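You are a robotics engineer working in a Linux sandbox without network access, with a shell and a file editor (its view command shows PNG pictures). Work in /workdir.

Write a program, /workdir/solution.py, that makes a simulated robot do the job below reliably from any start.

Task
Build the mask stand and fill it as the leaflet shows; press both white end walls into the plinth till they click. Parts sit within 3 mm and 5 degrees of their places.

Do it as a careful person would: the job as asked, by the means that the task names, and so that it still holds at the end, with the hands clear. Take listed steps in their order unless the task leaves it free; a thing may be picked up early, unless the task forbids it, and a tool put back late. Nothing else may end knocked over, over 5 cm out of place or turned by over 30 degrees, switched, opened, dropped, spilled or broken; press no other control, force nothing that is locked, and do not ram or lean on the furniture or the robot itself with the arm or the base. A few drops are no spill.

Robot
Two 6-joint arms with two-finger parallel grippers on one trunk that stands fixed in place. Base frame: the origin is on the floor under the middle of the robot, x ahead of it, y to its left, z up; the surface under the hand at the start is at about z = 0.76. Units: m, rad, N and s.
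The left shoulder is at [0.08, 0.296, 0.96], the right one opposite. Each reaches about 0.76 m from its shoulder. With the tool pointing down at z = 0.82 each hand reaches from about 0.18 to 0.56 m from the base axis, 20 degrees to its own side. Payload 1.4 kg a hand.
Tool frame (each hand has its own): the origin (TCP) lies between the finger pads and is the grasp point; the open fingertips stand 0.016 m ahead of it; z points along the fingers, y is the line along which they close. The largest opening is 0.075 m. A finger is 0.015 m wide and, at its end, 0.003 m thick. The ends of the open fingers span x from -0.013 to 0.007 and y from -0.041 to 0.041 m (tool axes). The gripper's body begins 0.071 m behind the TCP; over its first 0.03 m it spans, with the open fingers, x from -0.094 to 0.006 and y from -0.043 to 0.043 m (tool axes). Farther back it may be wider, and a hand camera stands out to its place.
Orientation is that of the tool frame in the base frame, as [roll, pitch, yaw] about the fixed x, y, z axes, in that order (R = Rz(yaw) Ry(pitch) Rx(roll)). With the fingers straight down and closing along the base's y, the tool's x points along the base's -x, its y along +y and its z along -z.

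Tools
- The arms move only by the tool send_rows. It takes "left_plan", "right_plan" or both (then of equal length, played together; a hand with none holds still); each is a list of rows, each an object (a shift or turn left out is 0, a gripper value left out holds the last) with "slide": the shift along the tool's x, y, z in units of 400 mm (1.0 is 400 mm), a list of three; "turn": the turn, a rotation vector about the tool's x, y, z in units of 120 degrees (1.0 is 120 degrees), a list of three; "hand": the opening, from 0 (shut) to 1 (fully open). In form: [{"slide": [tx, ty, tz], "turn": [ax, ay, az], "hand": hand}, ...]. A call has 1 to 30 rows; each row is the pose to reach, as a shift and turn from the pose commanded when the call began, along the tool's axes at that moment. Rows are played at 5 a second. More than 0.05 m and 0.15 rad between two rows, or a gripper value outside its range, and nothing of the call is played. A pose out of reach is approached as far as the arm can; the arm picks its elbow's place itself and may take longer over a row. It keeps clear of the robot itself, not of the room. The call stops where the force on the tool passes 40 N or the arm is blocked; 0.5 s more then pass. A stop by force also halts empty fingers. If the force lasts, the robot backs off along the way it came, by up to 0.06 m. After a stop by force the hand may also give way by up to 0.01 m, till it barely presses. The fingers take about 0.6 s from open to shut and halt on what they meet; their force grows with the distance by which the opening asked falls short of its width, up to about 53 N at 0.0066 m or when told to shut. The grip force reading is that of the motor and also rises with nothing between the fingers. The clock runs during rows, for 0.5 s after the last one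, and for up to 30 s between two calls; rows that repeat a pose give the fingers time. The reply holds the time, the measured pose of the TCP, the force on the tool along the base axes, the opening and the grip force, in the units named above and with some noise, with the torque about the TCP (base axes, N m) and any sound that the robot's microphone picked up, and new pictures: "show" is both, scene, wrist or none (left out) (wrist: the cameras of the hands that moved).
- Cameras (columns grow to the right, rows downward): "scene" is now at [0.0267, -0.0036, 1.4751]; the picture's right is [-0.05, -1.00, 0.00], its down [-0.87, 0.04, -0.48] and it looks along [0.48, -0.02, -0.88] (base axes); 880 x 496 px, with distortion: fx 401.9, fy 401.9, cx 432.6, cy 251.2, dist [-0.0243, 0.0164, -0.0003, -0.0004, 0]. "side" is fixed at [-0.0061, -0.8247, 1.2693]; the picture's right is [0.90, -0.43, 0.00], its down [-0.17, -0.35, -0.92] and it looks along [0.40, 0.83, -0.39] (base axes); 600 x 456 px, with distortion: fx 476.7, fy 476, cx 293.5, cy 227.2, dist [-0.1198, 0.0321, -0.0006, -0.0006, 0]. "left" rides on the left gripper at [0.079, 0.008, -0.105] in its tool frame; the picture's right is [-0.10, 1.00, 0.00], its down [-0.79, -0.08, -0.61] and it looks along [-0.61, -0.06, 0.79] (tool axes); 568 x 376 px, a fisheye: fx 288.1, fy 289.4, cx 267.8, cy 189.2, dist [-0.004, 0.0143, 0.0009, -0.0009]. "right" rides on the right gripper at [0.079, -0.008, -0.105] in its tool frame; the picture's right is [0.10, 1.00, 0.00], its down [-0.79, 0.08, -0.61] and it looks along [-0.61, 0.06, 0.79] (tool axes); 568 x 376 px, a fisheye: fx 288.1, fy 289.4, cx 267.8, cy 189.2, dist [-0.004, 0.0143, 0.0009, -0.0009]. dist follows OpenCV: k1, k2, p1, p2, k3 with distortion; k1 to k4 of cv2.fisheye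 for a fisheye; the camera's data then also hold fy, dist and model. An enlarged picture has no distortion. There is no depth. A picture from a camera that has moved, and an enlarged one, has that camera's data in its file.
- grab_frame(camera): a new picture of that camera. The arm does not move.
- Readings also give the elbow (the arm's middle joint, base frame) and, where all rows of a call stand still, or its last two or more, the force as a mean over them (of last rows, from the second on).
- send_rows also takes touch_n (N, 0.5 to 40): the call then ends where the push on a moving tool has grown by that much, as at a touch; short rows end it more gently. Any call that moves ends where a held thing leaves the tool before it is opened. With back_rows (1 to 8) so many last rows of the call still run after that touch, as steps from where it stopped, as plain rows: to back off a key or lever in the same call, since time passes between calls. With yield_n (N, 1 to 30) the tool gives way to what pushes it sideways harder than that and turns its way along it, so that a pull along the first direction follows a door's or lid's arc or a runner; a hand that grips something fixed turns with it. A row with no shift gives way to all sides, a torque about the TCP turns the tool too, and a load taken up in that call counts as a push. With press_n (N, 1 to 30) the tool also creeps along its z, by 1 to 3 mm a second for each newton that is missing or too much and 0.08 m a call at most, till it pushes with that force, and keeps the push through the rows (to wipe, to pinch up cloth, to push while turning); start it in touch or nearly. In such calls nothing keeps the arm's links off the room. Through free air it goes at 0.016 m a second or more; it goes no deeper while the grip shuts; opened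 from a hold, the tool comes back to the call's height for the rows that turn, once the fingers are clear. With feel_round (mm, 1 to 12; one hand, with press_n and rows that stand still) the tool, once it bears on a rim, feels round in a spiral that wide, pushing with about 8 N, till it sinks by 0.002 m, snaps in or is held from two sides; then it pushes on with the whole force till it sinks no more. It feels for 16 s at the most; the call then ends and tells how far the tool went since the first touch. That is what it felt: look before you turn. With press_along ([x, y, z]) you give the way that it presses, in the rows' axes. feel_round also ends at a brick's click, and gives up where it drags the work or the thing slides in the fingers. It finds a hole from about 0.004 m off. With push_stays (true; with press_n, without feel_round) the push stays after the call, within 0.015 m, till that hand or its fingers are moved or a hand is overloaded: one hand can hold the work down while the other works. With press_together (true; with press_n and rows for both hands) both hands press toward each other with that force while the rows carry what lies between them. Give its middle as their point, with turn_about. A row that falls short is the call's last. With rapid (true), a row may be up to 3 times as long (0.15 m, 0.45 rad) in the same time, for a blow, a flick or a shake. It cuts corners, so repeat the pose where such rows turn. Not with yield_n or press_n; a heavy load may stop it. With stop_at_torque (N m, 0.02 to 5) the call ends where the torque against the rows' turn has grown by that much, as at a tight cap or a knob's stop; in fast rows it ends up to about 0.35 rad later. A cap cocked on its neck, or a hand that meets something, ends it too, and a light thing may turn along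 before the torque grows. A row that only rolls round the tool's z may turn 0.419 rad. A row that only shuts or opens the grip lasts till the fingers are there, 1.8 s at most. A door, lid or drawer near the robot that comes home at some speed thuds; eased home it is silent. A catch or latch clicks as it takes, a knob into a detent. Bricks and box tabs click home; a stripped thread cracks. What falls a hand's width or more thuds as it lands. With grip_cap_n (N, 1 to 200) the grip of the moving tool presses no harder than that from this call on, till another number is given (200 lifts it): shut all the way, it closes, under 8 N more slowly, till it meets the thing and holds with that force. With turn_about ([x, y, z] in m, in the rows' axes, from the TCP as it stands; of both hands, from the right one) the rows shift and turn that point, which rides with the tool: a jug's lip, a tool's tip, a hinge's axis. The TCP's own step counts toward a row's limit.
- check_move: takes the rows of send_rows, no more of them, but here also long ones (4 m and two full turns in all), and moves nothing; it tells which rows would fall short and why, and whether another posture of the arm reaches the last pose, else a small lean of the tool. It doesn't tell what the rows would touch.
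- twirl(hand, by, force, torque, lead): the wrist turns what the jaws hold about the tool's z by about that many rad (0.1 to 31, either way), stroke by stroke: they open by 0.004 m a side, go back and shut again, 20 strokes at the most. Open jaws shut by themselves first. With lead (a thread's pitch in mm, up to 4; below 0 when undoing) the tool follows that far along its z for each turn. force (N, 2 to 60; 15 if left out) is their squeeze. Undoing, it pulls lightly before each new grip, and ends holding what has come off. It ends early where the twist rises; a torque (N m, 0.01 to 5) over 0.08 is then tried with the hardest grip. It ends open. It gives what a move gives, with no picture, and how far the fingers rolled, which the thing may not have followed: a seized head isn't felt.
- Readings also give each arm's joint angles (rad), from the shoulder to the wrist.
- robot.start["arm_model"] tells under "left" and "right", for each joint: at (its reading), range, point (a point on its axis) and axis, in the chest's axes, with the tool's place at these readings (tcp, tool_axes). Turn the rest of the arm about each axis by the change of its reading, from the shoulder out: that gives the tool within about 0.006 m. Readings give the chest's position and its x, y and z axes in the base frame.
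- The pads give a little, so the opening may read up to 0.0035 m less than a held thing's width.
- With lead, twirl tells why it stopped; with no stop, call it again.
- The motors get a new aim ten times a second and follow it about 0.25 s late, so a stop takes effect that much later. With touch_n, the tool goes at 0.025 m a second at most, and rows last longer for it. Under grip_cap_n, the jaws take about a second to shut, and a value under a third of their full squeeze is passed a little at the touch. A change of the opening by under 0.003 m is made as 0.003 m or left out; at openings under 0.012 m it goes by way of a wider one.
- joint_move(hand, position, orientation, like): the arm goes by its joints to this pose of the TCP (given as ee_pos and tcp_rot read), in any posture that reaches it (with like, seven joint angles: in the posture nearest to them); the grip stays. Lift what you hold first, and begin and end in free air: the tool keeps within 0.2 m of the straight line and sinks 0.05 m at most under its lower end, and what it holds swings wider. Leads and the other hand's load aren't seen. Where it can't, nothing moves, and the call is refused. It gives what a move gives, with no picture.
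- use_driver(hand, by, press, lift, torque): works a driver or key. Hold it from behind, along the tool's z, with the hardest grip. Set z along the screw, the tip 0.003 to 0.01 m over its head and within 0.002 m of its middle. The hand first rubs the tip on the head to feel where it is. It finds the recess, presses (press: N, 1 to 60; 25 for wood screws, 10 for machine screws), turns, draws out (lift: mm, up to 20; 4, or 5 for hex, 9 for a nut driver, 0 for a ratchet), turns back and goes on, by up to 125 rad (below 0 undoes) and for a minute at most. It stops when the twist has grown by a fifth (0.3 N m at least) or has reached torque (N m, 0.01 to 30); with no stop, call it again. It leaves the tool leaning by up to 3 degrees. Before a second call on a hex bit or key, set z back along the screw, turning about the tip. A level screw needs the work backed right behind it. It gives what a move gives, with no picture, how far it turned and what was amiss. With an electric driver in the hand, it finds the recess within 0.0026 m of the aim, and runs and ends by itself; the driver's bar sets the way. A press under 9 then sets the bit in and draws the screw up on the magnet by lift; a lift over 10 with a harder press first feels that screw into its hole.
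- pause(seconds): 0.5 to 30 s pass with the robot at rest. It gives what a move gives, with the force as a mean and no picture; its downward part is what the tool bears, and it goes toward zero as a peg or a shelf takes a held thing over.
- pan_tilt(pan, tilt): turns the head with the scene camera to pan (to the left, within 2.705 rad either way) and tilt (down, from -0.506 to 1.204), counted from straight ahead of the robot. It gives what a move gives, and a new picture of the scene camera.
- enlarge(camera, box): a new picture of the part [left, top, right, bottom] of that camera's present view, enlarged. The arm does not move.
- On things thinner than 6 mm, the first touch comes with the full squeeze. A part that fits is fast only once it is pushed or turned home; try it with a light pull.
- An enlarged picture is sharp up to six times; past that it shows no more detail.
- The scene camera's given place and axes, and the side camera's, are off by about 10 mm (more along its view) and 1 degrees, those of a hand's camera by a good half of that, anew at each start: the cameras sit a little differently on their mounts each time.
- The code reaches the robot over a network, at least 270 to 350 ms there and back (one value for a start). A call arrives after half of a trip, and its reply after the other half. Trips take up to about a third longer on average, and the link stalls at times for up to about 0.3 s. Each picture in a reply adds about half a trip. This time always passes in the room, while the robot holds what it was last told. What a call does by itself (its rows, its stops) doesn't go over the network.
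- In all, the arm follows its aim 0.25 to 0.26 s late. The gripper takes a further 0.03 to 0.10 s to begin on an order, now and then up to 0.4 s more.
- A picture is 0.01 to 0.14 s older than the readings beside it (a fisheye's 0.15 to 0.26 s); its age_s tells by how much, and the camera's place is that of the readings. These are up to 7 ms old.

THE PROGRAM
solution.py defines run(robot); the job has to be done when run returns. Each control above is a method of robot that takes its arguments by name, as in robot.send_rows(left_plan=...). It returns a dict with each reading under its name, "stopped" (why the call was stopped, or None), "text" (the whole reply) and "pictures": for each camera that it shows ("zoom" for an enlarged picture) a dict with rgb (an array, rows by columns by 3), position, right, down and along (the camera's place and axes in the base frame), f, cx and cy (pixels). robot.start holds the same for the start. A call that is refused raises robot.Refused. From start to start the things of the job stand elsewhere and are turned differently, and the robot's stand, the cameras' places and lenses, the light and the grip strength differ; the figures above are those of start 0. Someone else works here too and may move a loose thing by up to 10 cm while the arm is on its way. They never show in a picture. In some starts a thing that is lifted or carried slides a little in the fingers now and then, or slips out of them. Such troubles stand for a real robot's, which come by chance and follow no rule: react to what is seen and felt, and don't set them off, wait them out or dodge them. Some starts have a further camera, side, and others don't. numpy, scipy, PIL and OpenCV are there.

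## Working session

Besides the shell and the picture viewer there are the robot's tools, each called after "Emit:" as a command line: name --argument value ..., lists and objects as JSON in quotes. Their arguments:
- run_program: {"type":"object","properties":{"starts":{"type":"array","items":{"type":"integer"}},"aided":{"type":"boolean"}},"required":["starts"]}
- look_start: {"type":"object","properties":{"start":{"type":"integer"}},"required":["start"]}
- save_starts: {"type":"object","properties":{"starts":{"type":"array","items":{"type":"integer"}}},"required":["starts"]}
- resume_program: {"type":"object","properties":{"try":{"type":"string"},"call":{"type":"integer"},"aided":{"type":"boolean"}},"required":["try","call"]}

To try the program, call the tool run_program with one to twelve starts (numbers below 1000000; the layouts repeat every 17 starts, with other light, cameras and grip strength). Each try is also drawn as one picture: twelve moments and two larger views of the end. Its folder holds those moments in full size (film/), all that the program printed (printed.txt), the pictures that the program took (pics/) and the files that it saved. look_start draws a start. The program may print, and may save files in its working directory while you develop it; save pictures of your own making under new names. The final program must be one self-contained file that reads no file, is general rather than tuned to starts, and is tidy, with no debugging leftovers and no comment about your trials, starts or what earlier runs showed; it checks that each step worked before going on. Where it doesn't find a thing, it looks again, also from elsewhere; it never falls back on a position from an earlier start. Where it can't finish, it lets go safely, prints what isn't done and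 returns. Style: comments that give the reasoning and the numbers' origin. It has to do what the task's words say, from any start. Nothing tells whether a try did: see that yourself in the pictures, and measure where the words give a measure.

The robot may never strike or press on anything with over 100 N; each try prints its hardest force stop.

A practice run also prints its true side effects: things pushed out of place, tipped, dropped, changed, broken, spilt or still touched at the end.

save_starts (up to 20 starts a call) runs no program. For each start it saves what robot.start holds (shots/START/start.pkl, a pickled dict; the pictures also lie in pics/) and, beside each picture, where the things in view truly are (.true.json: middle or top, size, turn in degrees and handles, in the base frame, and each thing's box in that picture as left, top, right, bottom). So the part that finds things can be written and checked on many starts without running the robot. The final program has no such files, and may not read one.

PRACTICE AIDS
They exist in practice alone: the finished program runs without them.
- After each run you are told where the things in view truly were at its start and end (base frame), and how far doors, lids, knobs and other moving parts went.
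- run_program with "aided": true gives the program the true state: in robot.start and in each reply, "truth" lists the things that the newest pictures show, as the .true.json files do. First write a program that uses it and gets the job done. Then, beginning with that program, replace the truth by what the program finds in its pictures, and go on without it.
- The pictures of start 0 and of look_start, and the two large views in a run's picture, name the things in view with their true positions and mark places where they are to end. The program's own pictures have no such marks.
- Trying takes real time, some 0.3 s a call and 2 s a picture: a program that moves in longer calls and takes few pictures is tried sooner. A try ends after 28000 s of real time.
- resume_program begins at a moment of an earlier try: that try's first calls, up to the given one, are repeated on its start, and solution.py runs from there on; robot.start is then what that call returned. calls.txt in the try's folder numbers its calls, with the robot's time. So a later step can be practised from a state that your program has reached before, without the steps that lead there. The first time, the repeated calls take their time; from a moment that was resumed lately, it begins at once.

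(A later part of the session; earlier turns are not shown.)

```bash
cd /workdir; ls -la . src dev runs; wc -l src/* dev/*.py; cat src/10_geometry.py src/20_kinematics.py
```

```text
.:
total 40
drwxr-xr-x  9 agent agent 4096 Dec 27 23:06 .
drwxr-xr-x 22 root  root  4096 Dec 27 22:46 ..
drwxr-xr-x  3 agent agent 4096 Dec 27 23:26 dev
drwxr-xr-x  2 agent agent 4096 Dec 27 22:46 pics
drwxr-xr-x  7 agent agent 4096 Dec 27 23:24 runs
drwxr-xr-x 19 agent agent 4096 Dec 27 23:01 shots
-rw-r--r--  1 agent agent 1794 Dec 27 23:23 solution.py
drwxr-xr-x  2 agent agent 4096 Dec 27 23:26 src
drwxr-xr-x  3 agent agent 4096 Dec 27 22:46 start0
drwxr-xr-x  2 agent agent 4096 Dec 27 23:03 v

dev:
total 68
drwxr-xr-x 3 agent agent 4096 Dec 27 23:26 .
drwxr-xr-x 9 agent agent 4096 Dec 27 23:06 ..
drwxr-xr-x 2 agent agent 4096 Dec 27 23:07 __pycache__
-rw-r--r-- 1 agent agent 2785 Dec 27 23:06 base.py
-rw-r--r-- 1 agent agent 5918 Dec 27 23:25 bias.pkl
-rw-r--r-- 1 agent agent 2362 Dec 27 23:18 camsA.pkl
-rw-r--r-- 1 agent agent 2362 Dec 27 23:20 camsB.pkl
-rw-r--r-- 1 agent agent 1306 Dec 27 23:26 layouts.py
-rw-r--r-- 1 agent agent 1021 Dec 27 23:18 lib.py
-rw-r--r-- 1 agent agent  567 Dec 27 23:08 mont.py
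-rw-r--r-- 1 agent agent 1029 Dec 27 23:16 t1.py
-rw-r--r-- 1 agent agent 1616 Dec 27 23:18 t2.py
-rw-r--r-- 1 agent agent 3951 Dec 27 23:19 t3.py
-rw-r--r-- 1 agent agent 1981 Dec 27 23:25 t4.py
-rw-r--r-- 1 agent agent 1338 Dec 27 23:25 t5.py
-rw-r--r-- 1 agent agent 2447 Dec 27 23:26 t6.py

runs:
total 28
drwxr-xr-x 7 agent agent 4096 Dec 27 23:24 .
drwxr-xr-x 9 agent agent 4096 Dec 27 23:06 ..
drwxr-xr-x 4 agent agent 4096 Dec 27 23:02 002_start6
drwxr-xr-x 4 agent agent 4096 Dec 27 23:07 003_start6
drwxr-xr-x 4 agent agent 4096 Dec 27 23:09 004_start6
drwxr-xr-x 4 agent agent 4096 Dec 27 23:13 005_start6
drwxr-xr-x 4 agent agent 4096 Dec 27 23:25 006_start6

src:
total 44
drwxr-xr-x 2 agent agent 4096 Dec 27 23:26 .
drwxr-xr-x 9 agent agent 4096 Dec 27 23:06 ..
-rw-r--r-- 1 agent agent 2474 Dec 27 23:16 10_geometry.py
-rw-r--r-- 1 agent agent 3562 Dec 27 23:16 20_kinematics.py
-rw-r--r-- 1 agent agent 5353 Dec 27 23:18 30_shapes.py
-rw-r--r-- 1 agent agent 1465 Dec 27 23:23 35_parts.py
-rw-r--r-- 1 agent agent 9492 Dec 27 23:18 40_vision.py
-rw-r--r-- 1 agent agent 3973 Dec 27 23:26 50_clearance.py
   98 src/10_geometry.py
   69 src/20_kinematics.py
  115 src/30_shapes.py
   30 src/35_parts.py
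  211 src/40_vision.py
   82 src/50_clearance.py
   59 dev/base.py
   27 dev/layouts.py
   19 dev/lib.py
   10 dev/mont.py
   20 dev/t1.py
   21 dev/t2.py
   54 dev/t3.py
   29 dev/t4.py
   25 dev/t5.py
   32 dev/t6.py
  901 total
import numpy as np
import cv2
from scipy.spatial.transform import Rotation

# ------------------------------------------------------------------ poses
# A pose is a 4 x 4 matrix. Lengths are in metres; MM and DEG make small
# figures readable.

MM = 0.001
DEG = np.pi / 180
X, Y, Z = np.eye(3)


def turn(vector):
    """The rotation matrix of a rotation vector."""
    return cv2.Rodrigues(np.array(vector, float))[0]


def turn_vector(R):
    return Rotation.from_matrix(R[:3, :3]).as_rotvec()


def pose(R=np.eye(3), p=(0, 0, 0)):
    T = np.eye(4)
    T[:3, :3], T[:3, 3] = R[:3, :3], p
    return T


def at(x=0.0, y=0.0, z=0.0):
    return pose(p=(x, y, z))


def spin(axis, angle):
    return pose(turn(np.asarray(axis) * angle))


def inverse(T):
    return pose(T[:3, :3].T, -T[:3, :3].T @ T[:3, 3])


def apply(T, points):
    return np.asarray(points) @ T[:3, :3].T + T[:3, 3]


def unit(v):
    return v / (np.linalg.norm(v, axis=-1, keepdims=True) + 1e-12)


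def shifted(T, by):
    return pose(T, T[:3, 3] + by)


def nudged(T, step):
    """T shifted by step[:3] and turned about its own origin by step[3:]."""
    return pose(turn(step[3:]) @ T[:3, :3], T[:3, 3] + step[:3])


def gap(A, B):
    """The step that nudges A into B."""
    return np.r_[B[:3, 3] - A[:3, 3], turn_vector(B[:3, :3] @ A[:3, :3].T)]


def apart(A, B):
    """Distance and angle between two poses."""
    step = gap(A, B)
    return np.linalg.norm(step[:3]), np.linalg.norm(step[3:])


def line(A, B, shift, angle):
    """Poses from A (left out) to B, at most this shift and angle apart."""
    far, turned = apart(A, B)
    count = max(1, int(np.ceil(max(far / shift, turned / angle) - 1e-9)))
    step = gap(A, B)
    return [nudged(A, step * k / count) for k in range(1, count + 1)]


def heading(v):
    return np.arctan2(v[1], v[0])


def wrapped(angle):
    return (angle + np.pi) % (2 * np.pi) - np.pi


def angle_about(axis, a, b):
    """The signed angle from a to b (rows of vectors) about an axis."""
    return np.arctan2(np.sum(np.cross(a, b) * axis, -1), np.sum(a * b, -1))


def rotated(v, axis, angle):
    """Rodrigues' formula for rows of vectors, axes and angles."""
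    c, s = np.cos(angle)[..., None], np.sin(angle)[..., None]
    along = np.sum(axis * v, -1, keepdims=True) * axis
    return along + (v - along) * c + np.cross(axis, v) * s


# Fingers straight down, closing along y, the hand's camera toward the robot.
DOWN = pose(np.diag([-1.0, 1.0, -1.0]))


# ------------------------------------------------------------- kinematics

class Chain:
    """The joints of one arm, as robot.start["arm_model"] gives them.

    A swivel carries three parallel hinges (shoulder, elbow, wrist), then come
    a sideways hinge and the roll, whose axes cross. So the joint angles of a
    tool pose follow in closed form, for many poses at once.
    """

    USED = [0, 1, 3, 4, 5, 6]  # the model's third joint is a locked dummy

    def __init__(self, model, chest):
        self.rest = np.array(model["at"])[self.USED]
        self.limits = np.array(model["range"])[self.USED]
        self.points = apply(chest, np.array(model["point"])[self.USED])
        self.axes = unit(np.array(model["axis"])[self.USED] @ chest[:3, :3].T)
        axes = Rotation.from_matrix(np.array(model["tool_axes"]).T)
        self.tool = chest @ pose(axes.as_matrix(), model["tcp"])
        self.shoulder = self.points[1]
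        roll, axis = self.points[5], self.axes[5]
        self.cross = roll + axis * ((self.points[4] - roll) @ axis)
        self.cross_in_tool = apply(inverse(self.tool), self.cross)

    def solve(self, poses):
        """Joint angles, their least distance to a limit (below 0: out of
        reach), and the places of elbow, wrist and axis crossing."""
        T = np.asarray(poses).reshape(-1, 4, 4)
        swivel, hinge = self.axes[0], self.axes[1]
        base, shoulder, elbow, wrist = self.points[:4]
        level = np.array([1.0, 1.0, 0.0])
        cross = T[:, :3, 3] + T[:, :3, :3] @ self.cross_in_tool
        q0 = angle_about(swivel, (self.cross - base) * level,
                         (cross - base) * level)
        # Everything else is worked out with the swivel turned back.
        ahead = rotated(T[:, :3, 2], swivel, -q0)
        side = rotated(T[:, :3, 0], swivel, -q0)
        aim = base + rotated(cross - base, swivel, -q0)
        pitch = angle_about(hinge, np.cross(hinge, self.tool[:3, 2]),
                            np.cross(hinge, ahead))
        aim = aim - rotated(self.cross - wrist, hinge, pitch) - shoulder
        upper, fore = elbow - shoulder, wrist - elbow
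        a, b = np.linalg.norm(upper), np.linalg.norm(fore)
        cosine = (np.sum(aim ** 2, 1) - a * a - b * b) / (2 * a * b)
        bend = angle_about(hinge, upper, fore)
        q2 = np.sign(bend) * np.arccos(np.clip(cosine, -1, 1)) - bend
        q1 = angle_about(hinge, upper + rotated(fore, hinge, q2), aim)
        q3 = wrapped(pitch - q1 - q2)
        sideways = rotated(self.axes[4], hinge, pitch)
        q4 = angle_about(sideways, rotated(self.tool[:3, 2], hinge, pitch),
                         ahead)
        rolled = rotated(rotated(self.tool[:3, 0], hinge, pitch), sideways, q4)
        q5 = angle_about(ahead * np.sign(self.axes[5] @ self.tool[:3, 2]),
                         rolled, side)
        signs = np.r_[1, np.sign(self.axes[1:4] @ hinge), 1, 1]
        q = self.rest + np.stack([q0, q1, q2, q3, q4, q5], 1) * signs
        q[:, 5] = wrapped(q[:, 5])
        slack = np.minimum(q - self.limits[:, 0], self.limits[:, 1] - q)
        # A nearly straight elbow follows badly, so it counts as a limit too.
        spare = np.minimum(slack.min(1), slack[:, 2] - 0.25)
        spare = np.where(cosine > 1, spare - (cosine - 1), spare)
        links = [shoulder + rotated(upper, hinge, q1), shoulder + aim]
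        links = [base + rotated(p - base, swivel, q0) for p in links]
        return q, spare, np.stack(links + [cross], 1)

    def spare(self, poses):
        return self.solve(poses)[1].min()
```

```bash
cd /workdir; cat src/30_shapes.py src/35_parts.py src/40_vision.py
```

```text
# ----------------------------------------------------------------- shapes

class Shape:
    """A solid made of boxes less box-shaped cuts, with points on its edges.

    Boxes are (x0, x1, y0, y1, z0, z1) in millimetres. Edges are rounded with
    the radius given, which moves their place in a picture a little.
    """

    SPACING = 1.5 * MM

    def __init__(self, solids, cuts=(), radius=0.5):
        self.radius = radius * MM
        every = np.array(list(solids) + list(cuts), float).reshape(-1, 3, 2)
        grid = [np.unique(every[:, a]) for a in range(3)]
        full = np.zeros([len(g) - 1 for g in grid], bool)
        for k, box in enumerate(every):
            cells = [slice(*np.searchsorted(g, b)) for g, b in zip(grid, box)]
            full[tuple(cells)] = k < len(solids)
        grid = [g * MM for g in grid]
        self.low = np.array([g[0] for g in grid])
        self.high = np.array([g[-1] for g in grid])
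        self.size = self.high - self.low
        self.middle = (self.high + self.low) / 2
        self.boxes = self._merge(full, grid)
        self._sample_edges(full, grid)

    @staticmethod
    def _merge(full, grid):
        """Cover the filled cells with few boxes, for ray tests."""
        boxes, todo = [], full.copy()
        while todo.any():
            low = np.argwhere(todo)[0]
            high = low + 1
            for a in np.argsort(full.shape):
                while high[a] < full.shape[a]:
                    more = high + np.eye(3, dtype=int)[a]
                    if not full[tuple(map(slice, low, more))].all():
                        break
                    high = more
            todo[tuple(map(slice, low, high))] = False
            boxes.append([[g[i] for g, i in zip(grid, end)]
                          for end in (low, high)])
        return np.array(boxes)

    def _sample_edges(self, full, grid):
        """An edge runs where one or three of four cells round it are full."""
        rows = []
        for a in range(3):
            b, c = (a + 1) % 3, (a + 2) % 3
            cells = np.pad(full.transpose(a, b, c), 1).astype(int)
            for j, k in np.ndindex(len(grid[b]), len(grid[c])):
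                round_it = cells[:, j:j + 2, k:k + 2].reshape(-1, 4)
                kind = round_it @ [1, 2, 4, 8]
                ends = np.flatnonzero(np.diff(kind))
                for i, stop in zip(ends, ends[1:]):
                    four = round_it[i + 1]
                    if four.sum() not in (1, 3):
                        continue
                    convex = four.sum() == 1
                    odd = np.argmax(four == convex)
                    sign = -1 if convex else 1
                    sides = (sign * (2 * (odd // 2) - 1) * np.eye(3)[b],
                             sign * (2 * (odd % 2) - 1) * np.eye(3)[c])
                    first = grid[a][i] + self.radius + 0.5 * MM
                    last = grid[a][stop] - self.radius - 0.5 * MM
                    count = max(1, int((last - first) / self.SPACING))
                    for t in (np.arange(count) + 0.5) / count:
                        p = np.zeros(3)
                        p[[a, b, c]] = (first + t * (last - first),
                                        grid[b][j], grid[c][k])
                        rows.append(np.r_[p, np.eye(3)[a], *sides, convex])
        rows = np.array(rows)
        self.points, self.along, self.face_a, self.face_b = np.split(
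            rows[:, :12], 4, 1)
        self.convex = rows[:, 12] > 0
        # An evenly spread number for each point, to thin the points out by.
        self.rank = (np.arange(len(rows)) * 0.618034) % 1

    def outline(self, eye):
        """Where the rounded edges appear from an eye in the shape's frame,
        which of them face it, and which of those bound the silhouette."""
        ray = unit(eye - self.points)
        a = np.sum(ray * self.face_a, 1)
        b = np.sum(ray * self.face_b, 1)
        out = unit(self.face_a + self.face_b)
        # A face seen almost edge-on is too thin to show both of its edges.
        rim = self.convex & (np.minimum(a, b) < 0.02)
        facing = np.where(self.convex, np.maximum(a, b) > 0.02,
                          np.minimum(a, b) > 0.1)
        across = unit(np.cross(ray, self.along))
        across *= np.sign(np.sum(across * out, 1))[:, None]
        bulge = np.where(rim[:, None], across, out) - self.face_a - self.face_b
        points = self.points + self.radius * self.convex[:, None] * bulge
        return points, out, facing, rim

    def hides(self, points, eye):
        """Whether the solid lies between an eye and each of the points."""
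        with np.errstate(divide="ignore", invalid="ignore"):
            t = (self.boxes[:, :, None] - points) / (eye - points)
        enter, leave = t.min(1).max(2), t.max(1).min(2)
        return ((enter < leave) & (leave > 0) & (enter < 1)).any(0)

    def distance(self, points):
        """Distance of points from the solid; below 0 inside one of its boxes."""
        d = np.maximum(self.boxes[:, 0, None] - points,
                       points - self.boxes[:, 1, None])
        outside = np.linalg.norm(np.maximum(d, 0), axis=2)
        return (outside + np.minimum(d.max(2), 0)).min(0)


def block(thick, long, z0, z1, x=0.0, y=0.0):
    return (x - thick / 2, x + thick / 2, y - long / 2, y + long / 2, z0, z1)


# The parts, measured by fitting these models to close-ups. Each stands on its
# origin, with its thickness along x and its length along y.
SLOT_Y, SLOT_FLOOR, PLINTH_TOP = 98, 8, 22
GROOVE_X = 47
PLINTH = Shape([block(128, 232, 0, PLINTH_TOP)],
               [block(113, 15, SLOT_FLOOR, PLINTH_TOP, y=y)
                for y in (-SLOT_Y, SLOT_Y)])
WALL = Shape([block(14, 112, 0, 130)],
             [block(4, 5.2, 14, 130, x, y)
              for x in (-5, 5) for y in (-GROOVE_X, 0, GROOVE_X)]
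             + [block(14, 13.2, 120, 130)])
RAIL = Shape([block(12, 236, 0, 44)],
             [block(12, 15.2, 0, 11, y=y) for y in (-SLOT_Y, SLOT_Y)])
PANELS = {colour: Shape([block(4, 189, 0, high)])
          for colour, high in (("blue", 70), ("orange", 58), ("green", 46))}
BUNDLES = {"blue": Shape([block(32, 175, 0, 92)], radius=2),
           "yellow": Shape([block(32, 150, 0, 85)], radius=2)}
# The parts board has its origin in the middle of its top. Its wooden blocks
# are the panels' rack and the holders for the walls and the rail.
BOARD_THICK = 10.5
BOARD = Shape([block(310, 680, -BOARD_THICK, 0)])
BLOCKS = Shape(
    [(x0, x1, y - 8, y + 8, 0, 16) for y in (175, 300)
     for x0, x1 in ((-134, -117.5), (-112.5, -62.5), (-57.5, -7.5), (-2.5, 14))]
    + [(-75, -45, y0, y1, 0, 16) for y0, y1 in ((-182.5, -166.5), (-267.5, -197.5))]
    + [block(14, 16, 0, 16, x, y) for x in (88.5, 115.5) for y in (-160, -260)],
    radius=1)
TABLE_Z = 0.76


# ----------------------------------------------------- fitting to pictures

class Body:
    """A thing or a camera with a pose in the room."""

    def __init__(self, name, shape=None, T=None):
        self.name, self.shape, self.T = name, shape, T


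class View:
    """An enlarged (so undistorted) picture and the camera that took it."""

    def __init__(self, picture, camera):
        self.camera = camera
        self.f = picture["f"]
        # cx and cy count from the picture's corner, arrays from pixel centres.
        self.centre = np.array([picture["cx"], picture["cy"]]) - 0.5
        self.rgb = np.asarray(picture["rgb"], np.float32)
        self.size = np.array(self.rgb.shape[1::-1])
        smooth = cv2.GaussianBlur(self.rgb, (0, 0), 1.0)
        self.slopes = [cv2.Sobel(smooth, -1, *d, scale=1 / 8)
                       for d in ((1, 0), (0, 1))]
        # Most of a picture is plain, so the median slope is its grain.
        self.grain = np.median(np.linalg.norm(self.slopes[0], axis=2)) + 0.1
        self.blockers = []  # (shape, pose) of robot parts in the way

    def project(self, points):
        local = apply(inverse(self.camera.T), points)
        depth = np.maximum(local[..., 2:], 1e-3)
        return self.f * local[..., :2] / depth + self.centre, local[..., 2]

    def holds(self, pixels, border=3):
        return ((pixels > border) & (pixels < self.size - 1 - border)).all(-1)

    def hidden(self, points, solids):
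        eye = self.camera.T[:3, 3]
        hidden = np.zeros(len(points), bool)
        for shape, T in solids + self.blockers:
            back = inverse(T)
            hidden[~hidden] = shape.hides(apply(back, points[~hidden]),
                                          apply(back, eye))
        return hidden


def read_pixels(image, pixels):
    grid = np.asarray(pixels, np.float32)
    flat = grid.reshape(-1, 2)
    spare = -len(flat) % 256  # remap takes maps under 32768 rows only
    flat = np.pad(flat, ((0, spare), (0, 0))).reshape(-1, 256, 2)
    got = cv2.remap(image, flat, None, cv2.INTER_LINEAR,
                    borderMode=cv2.BORDER_REPLICATE)
    got = got.reshape(flat.shape[0] * 256, -1)[:grid.size // 2]
    return got.reshape(grid.shape[:-1] + image.shape[2:])


class Marks:
    """The points of one body's edges that one view should show."""

    PITCH = 6  # pixels between the points used

    def __init__(self, view, body, solids):
        self.view, self.body = view, body
        shape, T = body.shape, body.T
        eye = apply(inverse(T), view.camera.T[:3, 3])
        local, out, facing, rim = shape.outline(eye)
        points = apply(T, local)
        pixels, depth = view.project(points)
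        run = view.project(apply(T, local + shape.along * shape.SPACING))[0]
        run -= pixels
        keep = (facing & (depth > 0.03) & view.holds(pixels)
                & (shape.rank < np.linalg.norm(run, axis=1) / self.PITCH))
        lifted = apply(T, shape.points[keep] + out[keep] * 0.2 * MM)
        keep[keep] = ~view.hidden(lifted, solids)
        self.index, self.rim = np.flatnonzero(keep), rim[keep]
        self.points, self.pixels = points[keep], pixels[keep]
        self.normals = unit(run[keep])[:, ::-1] * [1, -1]
        # Pixels that each point moves across its edge for a metre's shift.
        off = (self.pixels - view.centre) / view.f
        slope = np.c_[self.normals, -np.sum(self.normals * off, 1)]
        self.gain = slope @ view.camera.T[:3, :3].T * view.f / depth[keep, None]

    def __len__(self):
        return len(self.points)

    def jacobian(self, free):
        J = np.zeros((len(self), 6 * len(free)))
        for body, sign in ((self.body, 1), (self.view.camera, -1)):
            if body in free:
                k = 6 * free.index(body)
                arm = self.points - body.T[:3, 3]
                J[:, k:k + 6] += sign * np.c_[self.gain, np.cross(arm, self.gain)]
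        return J

    def edges(self, reach, most=8):
        """Offsets and strengths (0 to 1) of the picture's edges that run
        past each point, within so many pixels."""
        steps = np.arange(-reach - 1, reach + 2)
        n = self.normals[:, None]
        across = np.zeros((len(self), len(steps), 3), np.float32)
        along = across.copy()
        for side in (-2, 0, 2):
            where = (self.pixels[:, None] + n * steps[:, None]
                     + side * n[..., ::-1] * [1, -1])
            gx, gy = (read_pixels(s, where) for s in self.view.slopes)
            across += (gx * n[..., :1] + gy * n[..., 1:]) / 3
            along += (gx * n[..., 1:] - gy * n[..., :1]) / 3
        size = np.linalg.norm(across, axis=2)
        before, here, after = size[:, :-2], size[:, 1:-1], size[:, 2:]
        clear = (here - 2 * np.linalg.norm(along, axis=2)[:, 1:-1]
                 - 1.2 * self.view.grain)
        clear = np.maximum(clear, 0) * (here >= before) * (here > after)
        strength = clear / (clear + 2.0)
        curve = np.minimum(before - 2 * here + after, -1e-6)
        offset = steps[1:-1] + np.clip((before - after) / (2 * curve), -1, 1)
        best = np.argsort(-strength, 1)[:, :most]
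        pad = ((0, 0), (0, most - best.shape[1]))
        return (np.pad(np.take_along_axis(offset, best, 1), pad),
                np.pad(np.take_along_axis(strength, best, 1), pad))


class Prior:
    """A body is expected at a pose, in the room or relative to an anchor,
    give or take so many millimetres and degrees along the pose's own axes."""

    def __init__(self, body, T, mm, deg, anchor=None):
        self.body, self.T, self.anchor = body, T, anchor
        self.spread = np.r_[np.ones(3) * mm * MM, np.ones(3) * deg * DEG]

    def rows(self, free):
        wanted = self.T if self.anchor is None else self.anchor.T @ self.T
        scale = np.kron(np.eye(2), wanted[:3, :3].T) / self.spread[:, None]
        J = np.zeros((6, 6 * len(free)))
        if self.body in free:
            k = 6 * free.index(self.body)
            J[:, k:k + 6] = scale
        if self.anchor in free:
            k = 6 * free.index(self.anchor)
            lever = np.eye(6)
            lever[:3, 3:] = np.cross(wanted[:3, 3] - self.anchor.T[:3, 3],
                                     np.eye(3))
            J[:, k:k + 6] -= scale @ lever
        return J, scale @ gap(wanted, self.body.T)


EDGE_NOISE = 1.0  # pixels; neighbouring points err alike, so it is generous
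STRAY = 0.25      # an edge this weak and right on the spot counts for half


def match(offsets, strengths, moved, blur):
    """For each point, where its edge lies and how sure that is."""
    near = strengths * np.exp(-0.5 * ((offsets - moved[..., None]) / blur) ** 2)
    total = near.sum(-1) + 1e-9
    return (near * offsets).sum(-1) / total, total / (total + STRAY)


def fit_once(marks, free, priors, reach, tries, rng):
    """One linearised fit. Edges are matched softly, first widely and then
    narrowly, from several guesses at once; the best match is taken."""
    J = np.vstack([m.jacobian(free) for m in marks])
    P, miss = (np.concatenate(a) for a in zip(*(p.rows(free) for p in priors)))
    held, pull = P.T @ P, -P.T @ miss
    loose = np.linalg.inv(held)
    if reach is None:
        wander = np.sqrt(np.sum(J @ loose * J, 1))
        reach = int(np.clip(2.5 * np.percentile(wander, 80), 4, 60))
    offsets, strengths = (np.vstack(a) for a in
                          zip(*(m.edges(reach) for m in marks)))
    steps = rng.multivariate_normal(loose @ pull, loose, tries,
                                    method="cholesky")
    steps[0] = 0
    first = reach / (3 if tries == 1 else 5)
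    for blur in np.geomspace(max(first, 1.2), 0.8, 10):
        aim, sure = match(offsets, strengths, steps @ J.T, blur)
        weight = sure / max(EDGE_NOISE, blur) ** 2
        H = (J.T * weight[:, None]) @ J + held
        steps = np.linalg.solve(H, ((weight * aim) @ J + pull)[..., None])[..., 0]
    sure = match(offsets, strengths, steps @ J.T, 1.0)[1]
    cost = np.sum((steps @ P.T + miss) ** 2, 1)
    best = np.argmax(sure.sum(1) - 1.5 * cost)
    for body, step in zip(free, steps[best].reshape(-1, 6)):
        body.T = nudged(body.T, step)
    return np.split(sure[best], np.cumsum([len(m) for m in marks])[:-1]), H[best]


class Fit:
    """Moves the free bodies till the edges of the seen ones match the views.
    All of the solids can hide edges."""

    def __init__(self, views, seen, solids, free, priors, tries=24):
        rng = np.random.default_rng(0)
        self.marks, self.sure, self.free, self.H = [], [], free, None
        rounds = [(None, tries), (6, 1), (3, 1)] if tries else [(4, 1), (3, 1)]
        for reach, count in rounds:
            placed = [(b.shape, b.T) for b in solids]
            marks = [Marks(v, b, placed) for v in views for b in seen
                     if b in free or v.camera in free]
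            self.marks = [m for m in marks if len(m)]
            if not self.marks:
                self.sure = []
                return
            self.sure, self.H = fit_once(self.marks, free, priors, reach,
                                         count, rng)

    def support(self, body=None, view=None):
        """How many points found their edge, and which share of all that is."""
        sure = [s for m, s in zip(self.marks, self.sure)
                if body in (None, m.body) and view in (None, m.view)]
        found = np.concatenate(sure + [[]]) > 0.4
        return found.sum(), found.sum() / max(len(found), 1)
```

```bash
cd /workdir; cat src/50_clearance.py dev/lib.py dev/layouts.py dev/mont.py dev/base.py; cat solution.py
```

```text
# -------------------------------------------------------------- clearance

def hand_boxes(opening):
    """The hand in its tool frame (mm), taken from pictures of it: two
    wedge-shaped fingers in steps, the carriage, the motor and the camera."""
    half = opening / 2 / MM
    steps = ((0, 16, -12, 5), (-15, 0, -20, 10), (-30, -15, -30, 15),
             (-45, -30, -45, 21), (-56, -45, -65, 25), (-71, -56, -90, 28))
    fingers = [(x0, 7, *sorted((s * half, s * (half + thick))), z0, z1)
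               for s in (-1, 1) for z0, z1, x0, thick in steps]
    return fingers + [(-94, 6, -45, 45, -92, -71), (-76, -12, -32, 32, -195, -92),
                      (68, 108, -24, 24, -140, -103)]


class Boxes:
    """Oriented boxes: for each of several moments, the same set of them."""

    def __init__(self, middles, axes, halves):
        self.middles, self.axes = middles, axes
        self.halves = np.broadcast_to(halves, middles.shape)

    @classmethod
    def riding(cls, poses, corners):
        """Boxes (low and high corner) that ride with each of the poses."""
        T = np.asarray(poses).reshape(-1, 4, 4)
        corners = np.asarray(corners).reshape(-1, 2, 3)
        middles = corners.mean(1) @ T[:, :3, :3].transpose(0, 2, 1)
        axes = np.repeat(T[:, None, :3, :3], len(corners), 1)
        return cls(middles + T[:, None, :3, 3], axes,
                   (corners[:, 1] - corners[:, 0]) / 2)

    @classmethod
    def join(cls, sets):
        return cls(*(np.concatenate([getattr(s, name) for s in sets], 1)
                     for name in ("middles", "axes", "halves")))

    def clearance(self, fixed, enough=0.04):
        """For each moment, the least gap to a fixed set of boxes, by the
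        separating-axis test. Gaps over `enough` aren't told apart."""
        least = np.full(len(self.middles), enough)
        between = fixed.middles[0] - self.middles[:, :, None]
        local = np.einsum("nabi,bij->nabj", between, fixed.axes[0])
        rough = (np.linalg.norm(np.maximum(abs(local) - fixed.halves[0], 0), axis=3)
                 - np.linalg.norm(self.halves, axis=2)[..., None])
        n, a, b = np.nonzero(rough < enough)
        A = self.axes[n, a].transpose(0, 2, 1)
        B = fixed.axes[0, b].transpose(0, 2, 1)
        crossed = np.cross(A[:, :, None], B[:, None]).reshape(-1, 9, 3)
        ways = unit(np.concatenate([A, B, crossed], 1))
        gaps = abs(ways @ between[n, a, b, :, None])
        for axes, halves in ((A, self.halves[n, a]), (B, fixed.halves[0, b])):
            gaps -= abs(ways @ axes.transpose(0, 2, 1)) @ halves[..., None]
        gaps[np.linalg.norm(ways, axis=2) < 0.5] = -1
        np.minimum.at(least, n, gaps.max((1, 2), initial=-1))
        return least


def corners_of(boxes):
    return np.array(boxes, float).reshape(-1, 3, 2).transpose(0, 2, 1) * MM


def arm_boxes(chain, poses, opening):
    """The hand, the wrist and the two long links at each tool pose."""
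    elbow, wrist, cross = chain.solve(poses)[2].transpose(1, 0, 2)
    hinge = unit(np.cross(Z, cross - chain.points[0]))
    # The wrist's link runs 0.0735 m down and 0.04 m back to the crossing;
    # the sideways hinge's motor sticks out 0.1 m ahead of that.
    ahead = rotated(unit(wrist - cross), hinge, np.array(90 * DEG))
    outward = rotated(ahead, hinge, np.array(np.arctan2(0.04, 0.0735)))
    links = ((chain.shoulder + 0 * elbow, elbow, 0.04), (elbow, wrist, 0.036),
             (wrist, cross, 0.04), (cross, cross + 0.07 * outward, 0.034))
    sets = [Boxes.riding(poses, corners_of(hand_boxes(opening)))]
    for start, end, half in links:
        along = unit(end - start)
        axes = np.stack([along, hinge, np.cross(along, hinge)], 2)
        halves = np.full(start.shape, half)
        halves[:, 0] = np.linalg.norm(end - start, axis=1) / 2 + 0.8 * half
        sets.append(Boxes((start + end)[:, None] / 2, axes[:, None],
                          halves[:, None]))
    return Boxes.join(sets)
import pickle,glob,json,sys,os,time
from PIL import Image
def load(*names):
    for f in sorted(glob.glob('/workdir/src/*.py')):
        if not names or os.path.basename(f)[:2] in names: exec(compile(open(f).read(),f,'exec'),globals())
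def campose(p): return pose(Rotation.from_matrix(np.stack([p['right'],p['down'],p['along']],1)).as_matrix(),p['position'])
def readpic(f):
    p=json.load(open(f[:-4]+'.json')); p['rgb']=np.array(Image.open(f).convert('RGB')); return p
def draw(view,bodies,solids=None,scale=1):
    im=cv2.resize(view.rgb.astype(np.uint8),None,fx=scale,fy=scale,interpolation=cv2.INTER_CUBIC)
    placed=[(b.shape,b.T) for b in (solids or bodies)]
    for b in bodies:
        m=Marks(view,b,placed)
        if not len(m): continue
        o,s=m.edges(3); sure=match(o,s,np.zeros(len(m)),1.0)[1]
        for p,k in zip(m.pixels,sure):
            cv2.circle(im,tuple((((p+0.5)*scale-0.5)*16).astype(int)),int(14),(0,255,0) if k>0.4 else (255,0,0),-1,cv2.LINE_AA,4)
    return im
from mont import mont
from lib import *
def truth_pose(t,shape):
    # part frame: x thickness, y length
    yaw=t['yaw']*DEG+(0 if 'wall' in t['name'] else 90*DEG)
    R=spin(Z,yaw)
    if t['tilt']>5:
        if R[0,0]<0: R=spin(Z,yaw+np.pi)
        R=R@spin(Y,t['tilt']*DEG)
    return at(*t['centre'])@R@at(*-shape.middle)
def layout(i):
    seen={}
    for f in glob.glob(f'/workdir/shots/{i}/pics/*.true.json'):
        for t in json.load(open(f))['things']: seen[(t['name'],tuple(t['centre']))]=t
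    return things(seen.values())
def things(ts):
    out={}; walls=[]
    for t in ts:
        n=t['name']
        if n=='grey parts board': out['board']=at(t['centre'][0],t['centre'][1],0.7705)
        elif n=='mask stand plinth': out['plinth']=truth_pose(t,PLINTH)
        elif n=='header rail': out['rail']=truth_pose(t,RAIL)
        elif n.endswith('panel'): out[n]=truth_pose(t,PANELS[n.split()[0]])
        elif n.endswith('bundle'): out[n.split()[0]+' bundle']=truth_pose(t,BUNDLES[n.split()[0]])
        elif 'wall' in n: walls.append(truth_pose(t,WALL))
    for k,w in enumerate(sorted(walls,key=lambda T:-T[1,3])): out[f'wall {k+1}']=w
    return out
SH={'board':BOARD,'plinth':PLINTH,'rail':RAIL,'wall 1':WALL,'wall 2':WALL,**{c+' panel':s for c,s in PANELS.items()},**{c+' bundle':s for c,s in BUNDLES.items()}}
import sys
from PIL import Image
def mont(files,out,cols=2,scale=1):
    ims=[Image.open(f) if isinstance(f,str) else Image.fromarray(f) for f in files]
    if scale!=1: ims=[i.resize((int(i.width*scale),int(i.height*scale)),Image.LANCZOS) for i in ims]
    w=max(i.width for i in ims); h=max(i.height for i in ims); rows=(len(ims)+cols-1)//cols
    W=Image.new('RGB',(w*cols,h*rows))
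    for j,i in enumerate(ims): W.paste(i,((j%cols)*w,(j//cols)*h))
    W.save(out)
if __name__=='__main__': mont(sys.argv[3:],'/workdir/v/a.png',int(sys.argv[1]),float(sys.argv[2]))
import numpy as np, pickle
from scipy.spatial.transform import Rotation as Rot
np.set_printoptions(precision=4, suppress=True, linewidth=170)
def rv(v): return Rot.from_rotvec(v).as_matrix()
def logR(R): return Rot.from_matrix(R).as_rotvec()
def pose(R=np.eye(3), p=(0,0,0)):
    T=np.eye(4); T[:3,:3]=R; T[:3,3]=p; return T
def inv(T): return pose(T[:3,:3].T, -T[:3,:3].T@T[:3,3])
DOWN=np.diag([-1.,1,-1])
def tool(p, yaw=0., pitch=0.):
    return pose(rv([0,-np.radians(pitch),0])@rv([0,0,np.radians(yaw)])@DOWN, p)
class Chain:
    def __init__(s, m, chest):
        k=[0,1,3,4,5,6]; s.k=k
        s.at=np.array(m['at'])[k]; s.rng=np.array(m['range'])[k]
        s.pt=np.array(m['point'])[k]+chest; s.ax=np.array(m['axis'])[k]; s.ax/=np.linalg.norm(s.ax,axis=1)[:,None]
        s.T0=pose(Rot.from_matrix(np.array(m['tool_axes']).T).as_matrix(), np.array(m['tcp'])+chest)
    def fk(s,q,jac=False):
        T=np.eye(4); P=[];A=[]
        for p,a,d in zip(s.pt,s.ax,q-s.at):
            P.append(T[:3,:3]@p+T[:3,3]); A.append(T[:3,:3]@a)
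            R=rv(a*d); T=T@pose(R,p-R@p)
        T=T@s.T0
        if not jac: return T
        P=np.array(P);A=np.array(A)
        return T,np.vstack([np.cross(A,T[:3,3]-P).T,A.T]),P
    def ik(s,T,q=None):
        q=np.array([0,0.8,1.5,0.8,1.57,0.]) if q is None else q.copy()
        for i in range(60):
            F,J,_=s.fk(q,True)
            e=np.r_[T[:3,3]-F[:3,3],0.3*logR(T[:3,:3]@F[:3,:3].T)]
            if np.abs(e).max()<1e-5: break
            J[3:]*=0.3
            d=J.T@np.linalg.solve(J@J.T+1e-4*np.eye(6),e)
            q=np.clip(q+d*min(1,0.4/np.abs(d).max()),s.rng[:,0],s.rng[:,1])
        return q,np.linalg.norm(e)
class Arm:
    def __init__(s,robot,side):
        s.r=robot; s.side=side; s.last=robot.start
        s.cmd=s.read().copy()
    def read(s):
        return pose(Rot.from_euler('xyz',s.last[s.side+'_tcp_rot']).as_matrix(), s.last[s.side+'_ee_pos'])
    def rows(s,poses,hand=None,**kw):
        out=[]
        for T in poses:
            D=inv(s.cmd)@T
            row={'slide':(D[:3,3]/0.4).tolist(),'turn':(logR(D[:3,:3])/np.radians(120)).tolist()}
            if hand is not None: row['hand']=hand
            out.append(row)
        s.last=s.r.send_rows(**{s.side+'_plan':out},**kw); s.cmd=poses[-1].copy()
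        return s.last
    def go(s,T,step=0.03,hand=None,**kw):
        A=s.cmd; w=logR(T[:3,:3]@A[:3,:3].T); d=T[:3,3]-A[:3,3]
        n=int(max(1,np.ceil(np.linalg.norm(d)/step),np.ceil(np.linalg.norm(w)/0.12)))
        P=[pose(rv(w*t)@A[:3,:3],A[:3,3]+d*t) for t in np.arange(1,n+1)/n]
        for i in range(0,n,30): r=s.rows(P[i:i+30],hand,**kw)
        return r
    def err(s):
        T=s.read(); return np.r_[(T[:3,3]-s.cmd[:3,3])*1000, np.degrees(logR(T[:3,:3]@s.cmd[:3,:3].T))].round(2)
import sys; sys.path.insert(0,'/workdir/dev')
from base import *
def run(robot):
    R=Arm(robot,'right'); L=Arm(robot,'left')
    log=[]
    def pic(cam,box,tag=''):
        r=robot.enlarge(camera=cam,box=box); log.append((cam,tag,r['pictures']['zoom'],{k:v for k,v in R.last.items() if k!='pictures'}))
    import json
    s=robot.start['pictures']['side']
    def sidebox(p,h=75):
        d=np.array(p)-s['position']; u=s['f']*(d@s['right'])/(d@s['along'])+s['cx']; v=s['f']*(d@s['down'])/(d@s['along'])+s['cy']
        return [int(u-h*1.3),max(0,int(v-h)),int(u+h*1.3),int(v+h)]
    pic('side',sidebox([0.44,-0.05,0.8],100))
    R.go(tool([0.36,-0.2,0.97]))
    for yaw,hand in ((-25,1),(65,1),(65,0)):
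        R.go(tool([0.36,-0.07,0.97],yaw=yaw*0,pitch=10)); R.go(tool([0.34,-0.05,0.88],yaw=yaw),hand=hand); R.last=robot.pause(seconds=1.5)
        pic('right',[120,0,420,200],'g'); pic('side',sidebox([0.34,-0.05,0.98],105),'g')
    pic('right',[220,110,330,220],'tip')
    R.go(tool([0.34,-0.05,0.88],yaw=0),hand=1);R.last=robot.pause(seconds=1.5)
    pic('right',[160,120,230,190],'tip');pic('right',[320,130,390,200],'tip')
    R.go(tool([0.34,-0.05,0.96],yaw=0,pitch=5))
    rng=np.random.default_rng(1)
    for p,yaw,pitch in [((0.36,-0.2,0.97),0,5),((0.45,-0.2,0.98),0,20),((0.55,-0.15,0.96),0,35),((0.42,0.05,0.95),0,30),((0.40,-0.05,0.95),90,10),((0.3,-0.05,0.95),90,0),((0.3,-0.2,0.96),-45,0),((0.42,-0.05,0.88),0,10)]:
        R.go(tool(p,yaw,pitch)); R.last=robot.pause(seconds=1); pic('right',[120,0,420,200],'b')
    T=R.cmd.copy()
    for d in [(6,0,0),(-6,0,0),(0,6,0),(0,-6,0),(0,0,6),(0,0,-6),(0,0,0)]:
        U=T.copy(); U[:3,3]+=np.array(d)*1e-3; R.rows([U]); R.last=robot.pause(seconds=0.5); pic('right',[120,0,420,200],'s')
    pickle.dump(log,open('log.pkl','wb'))
```

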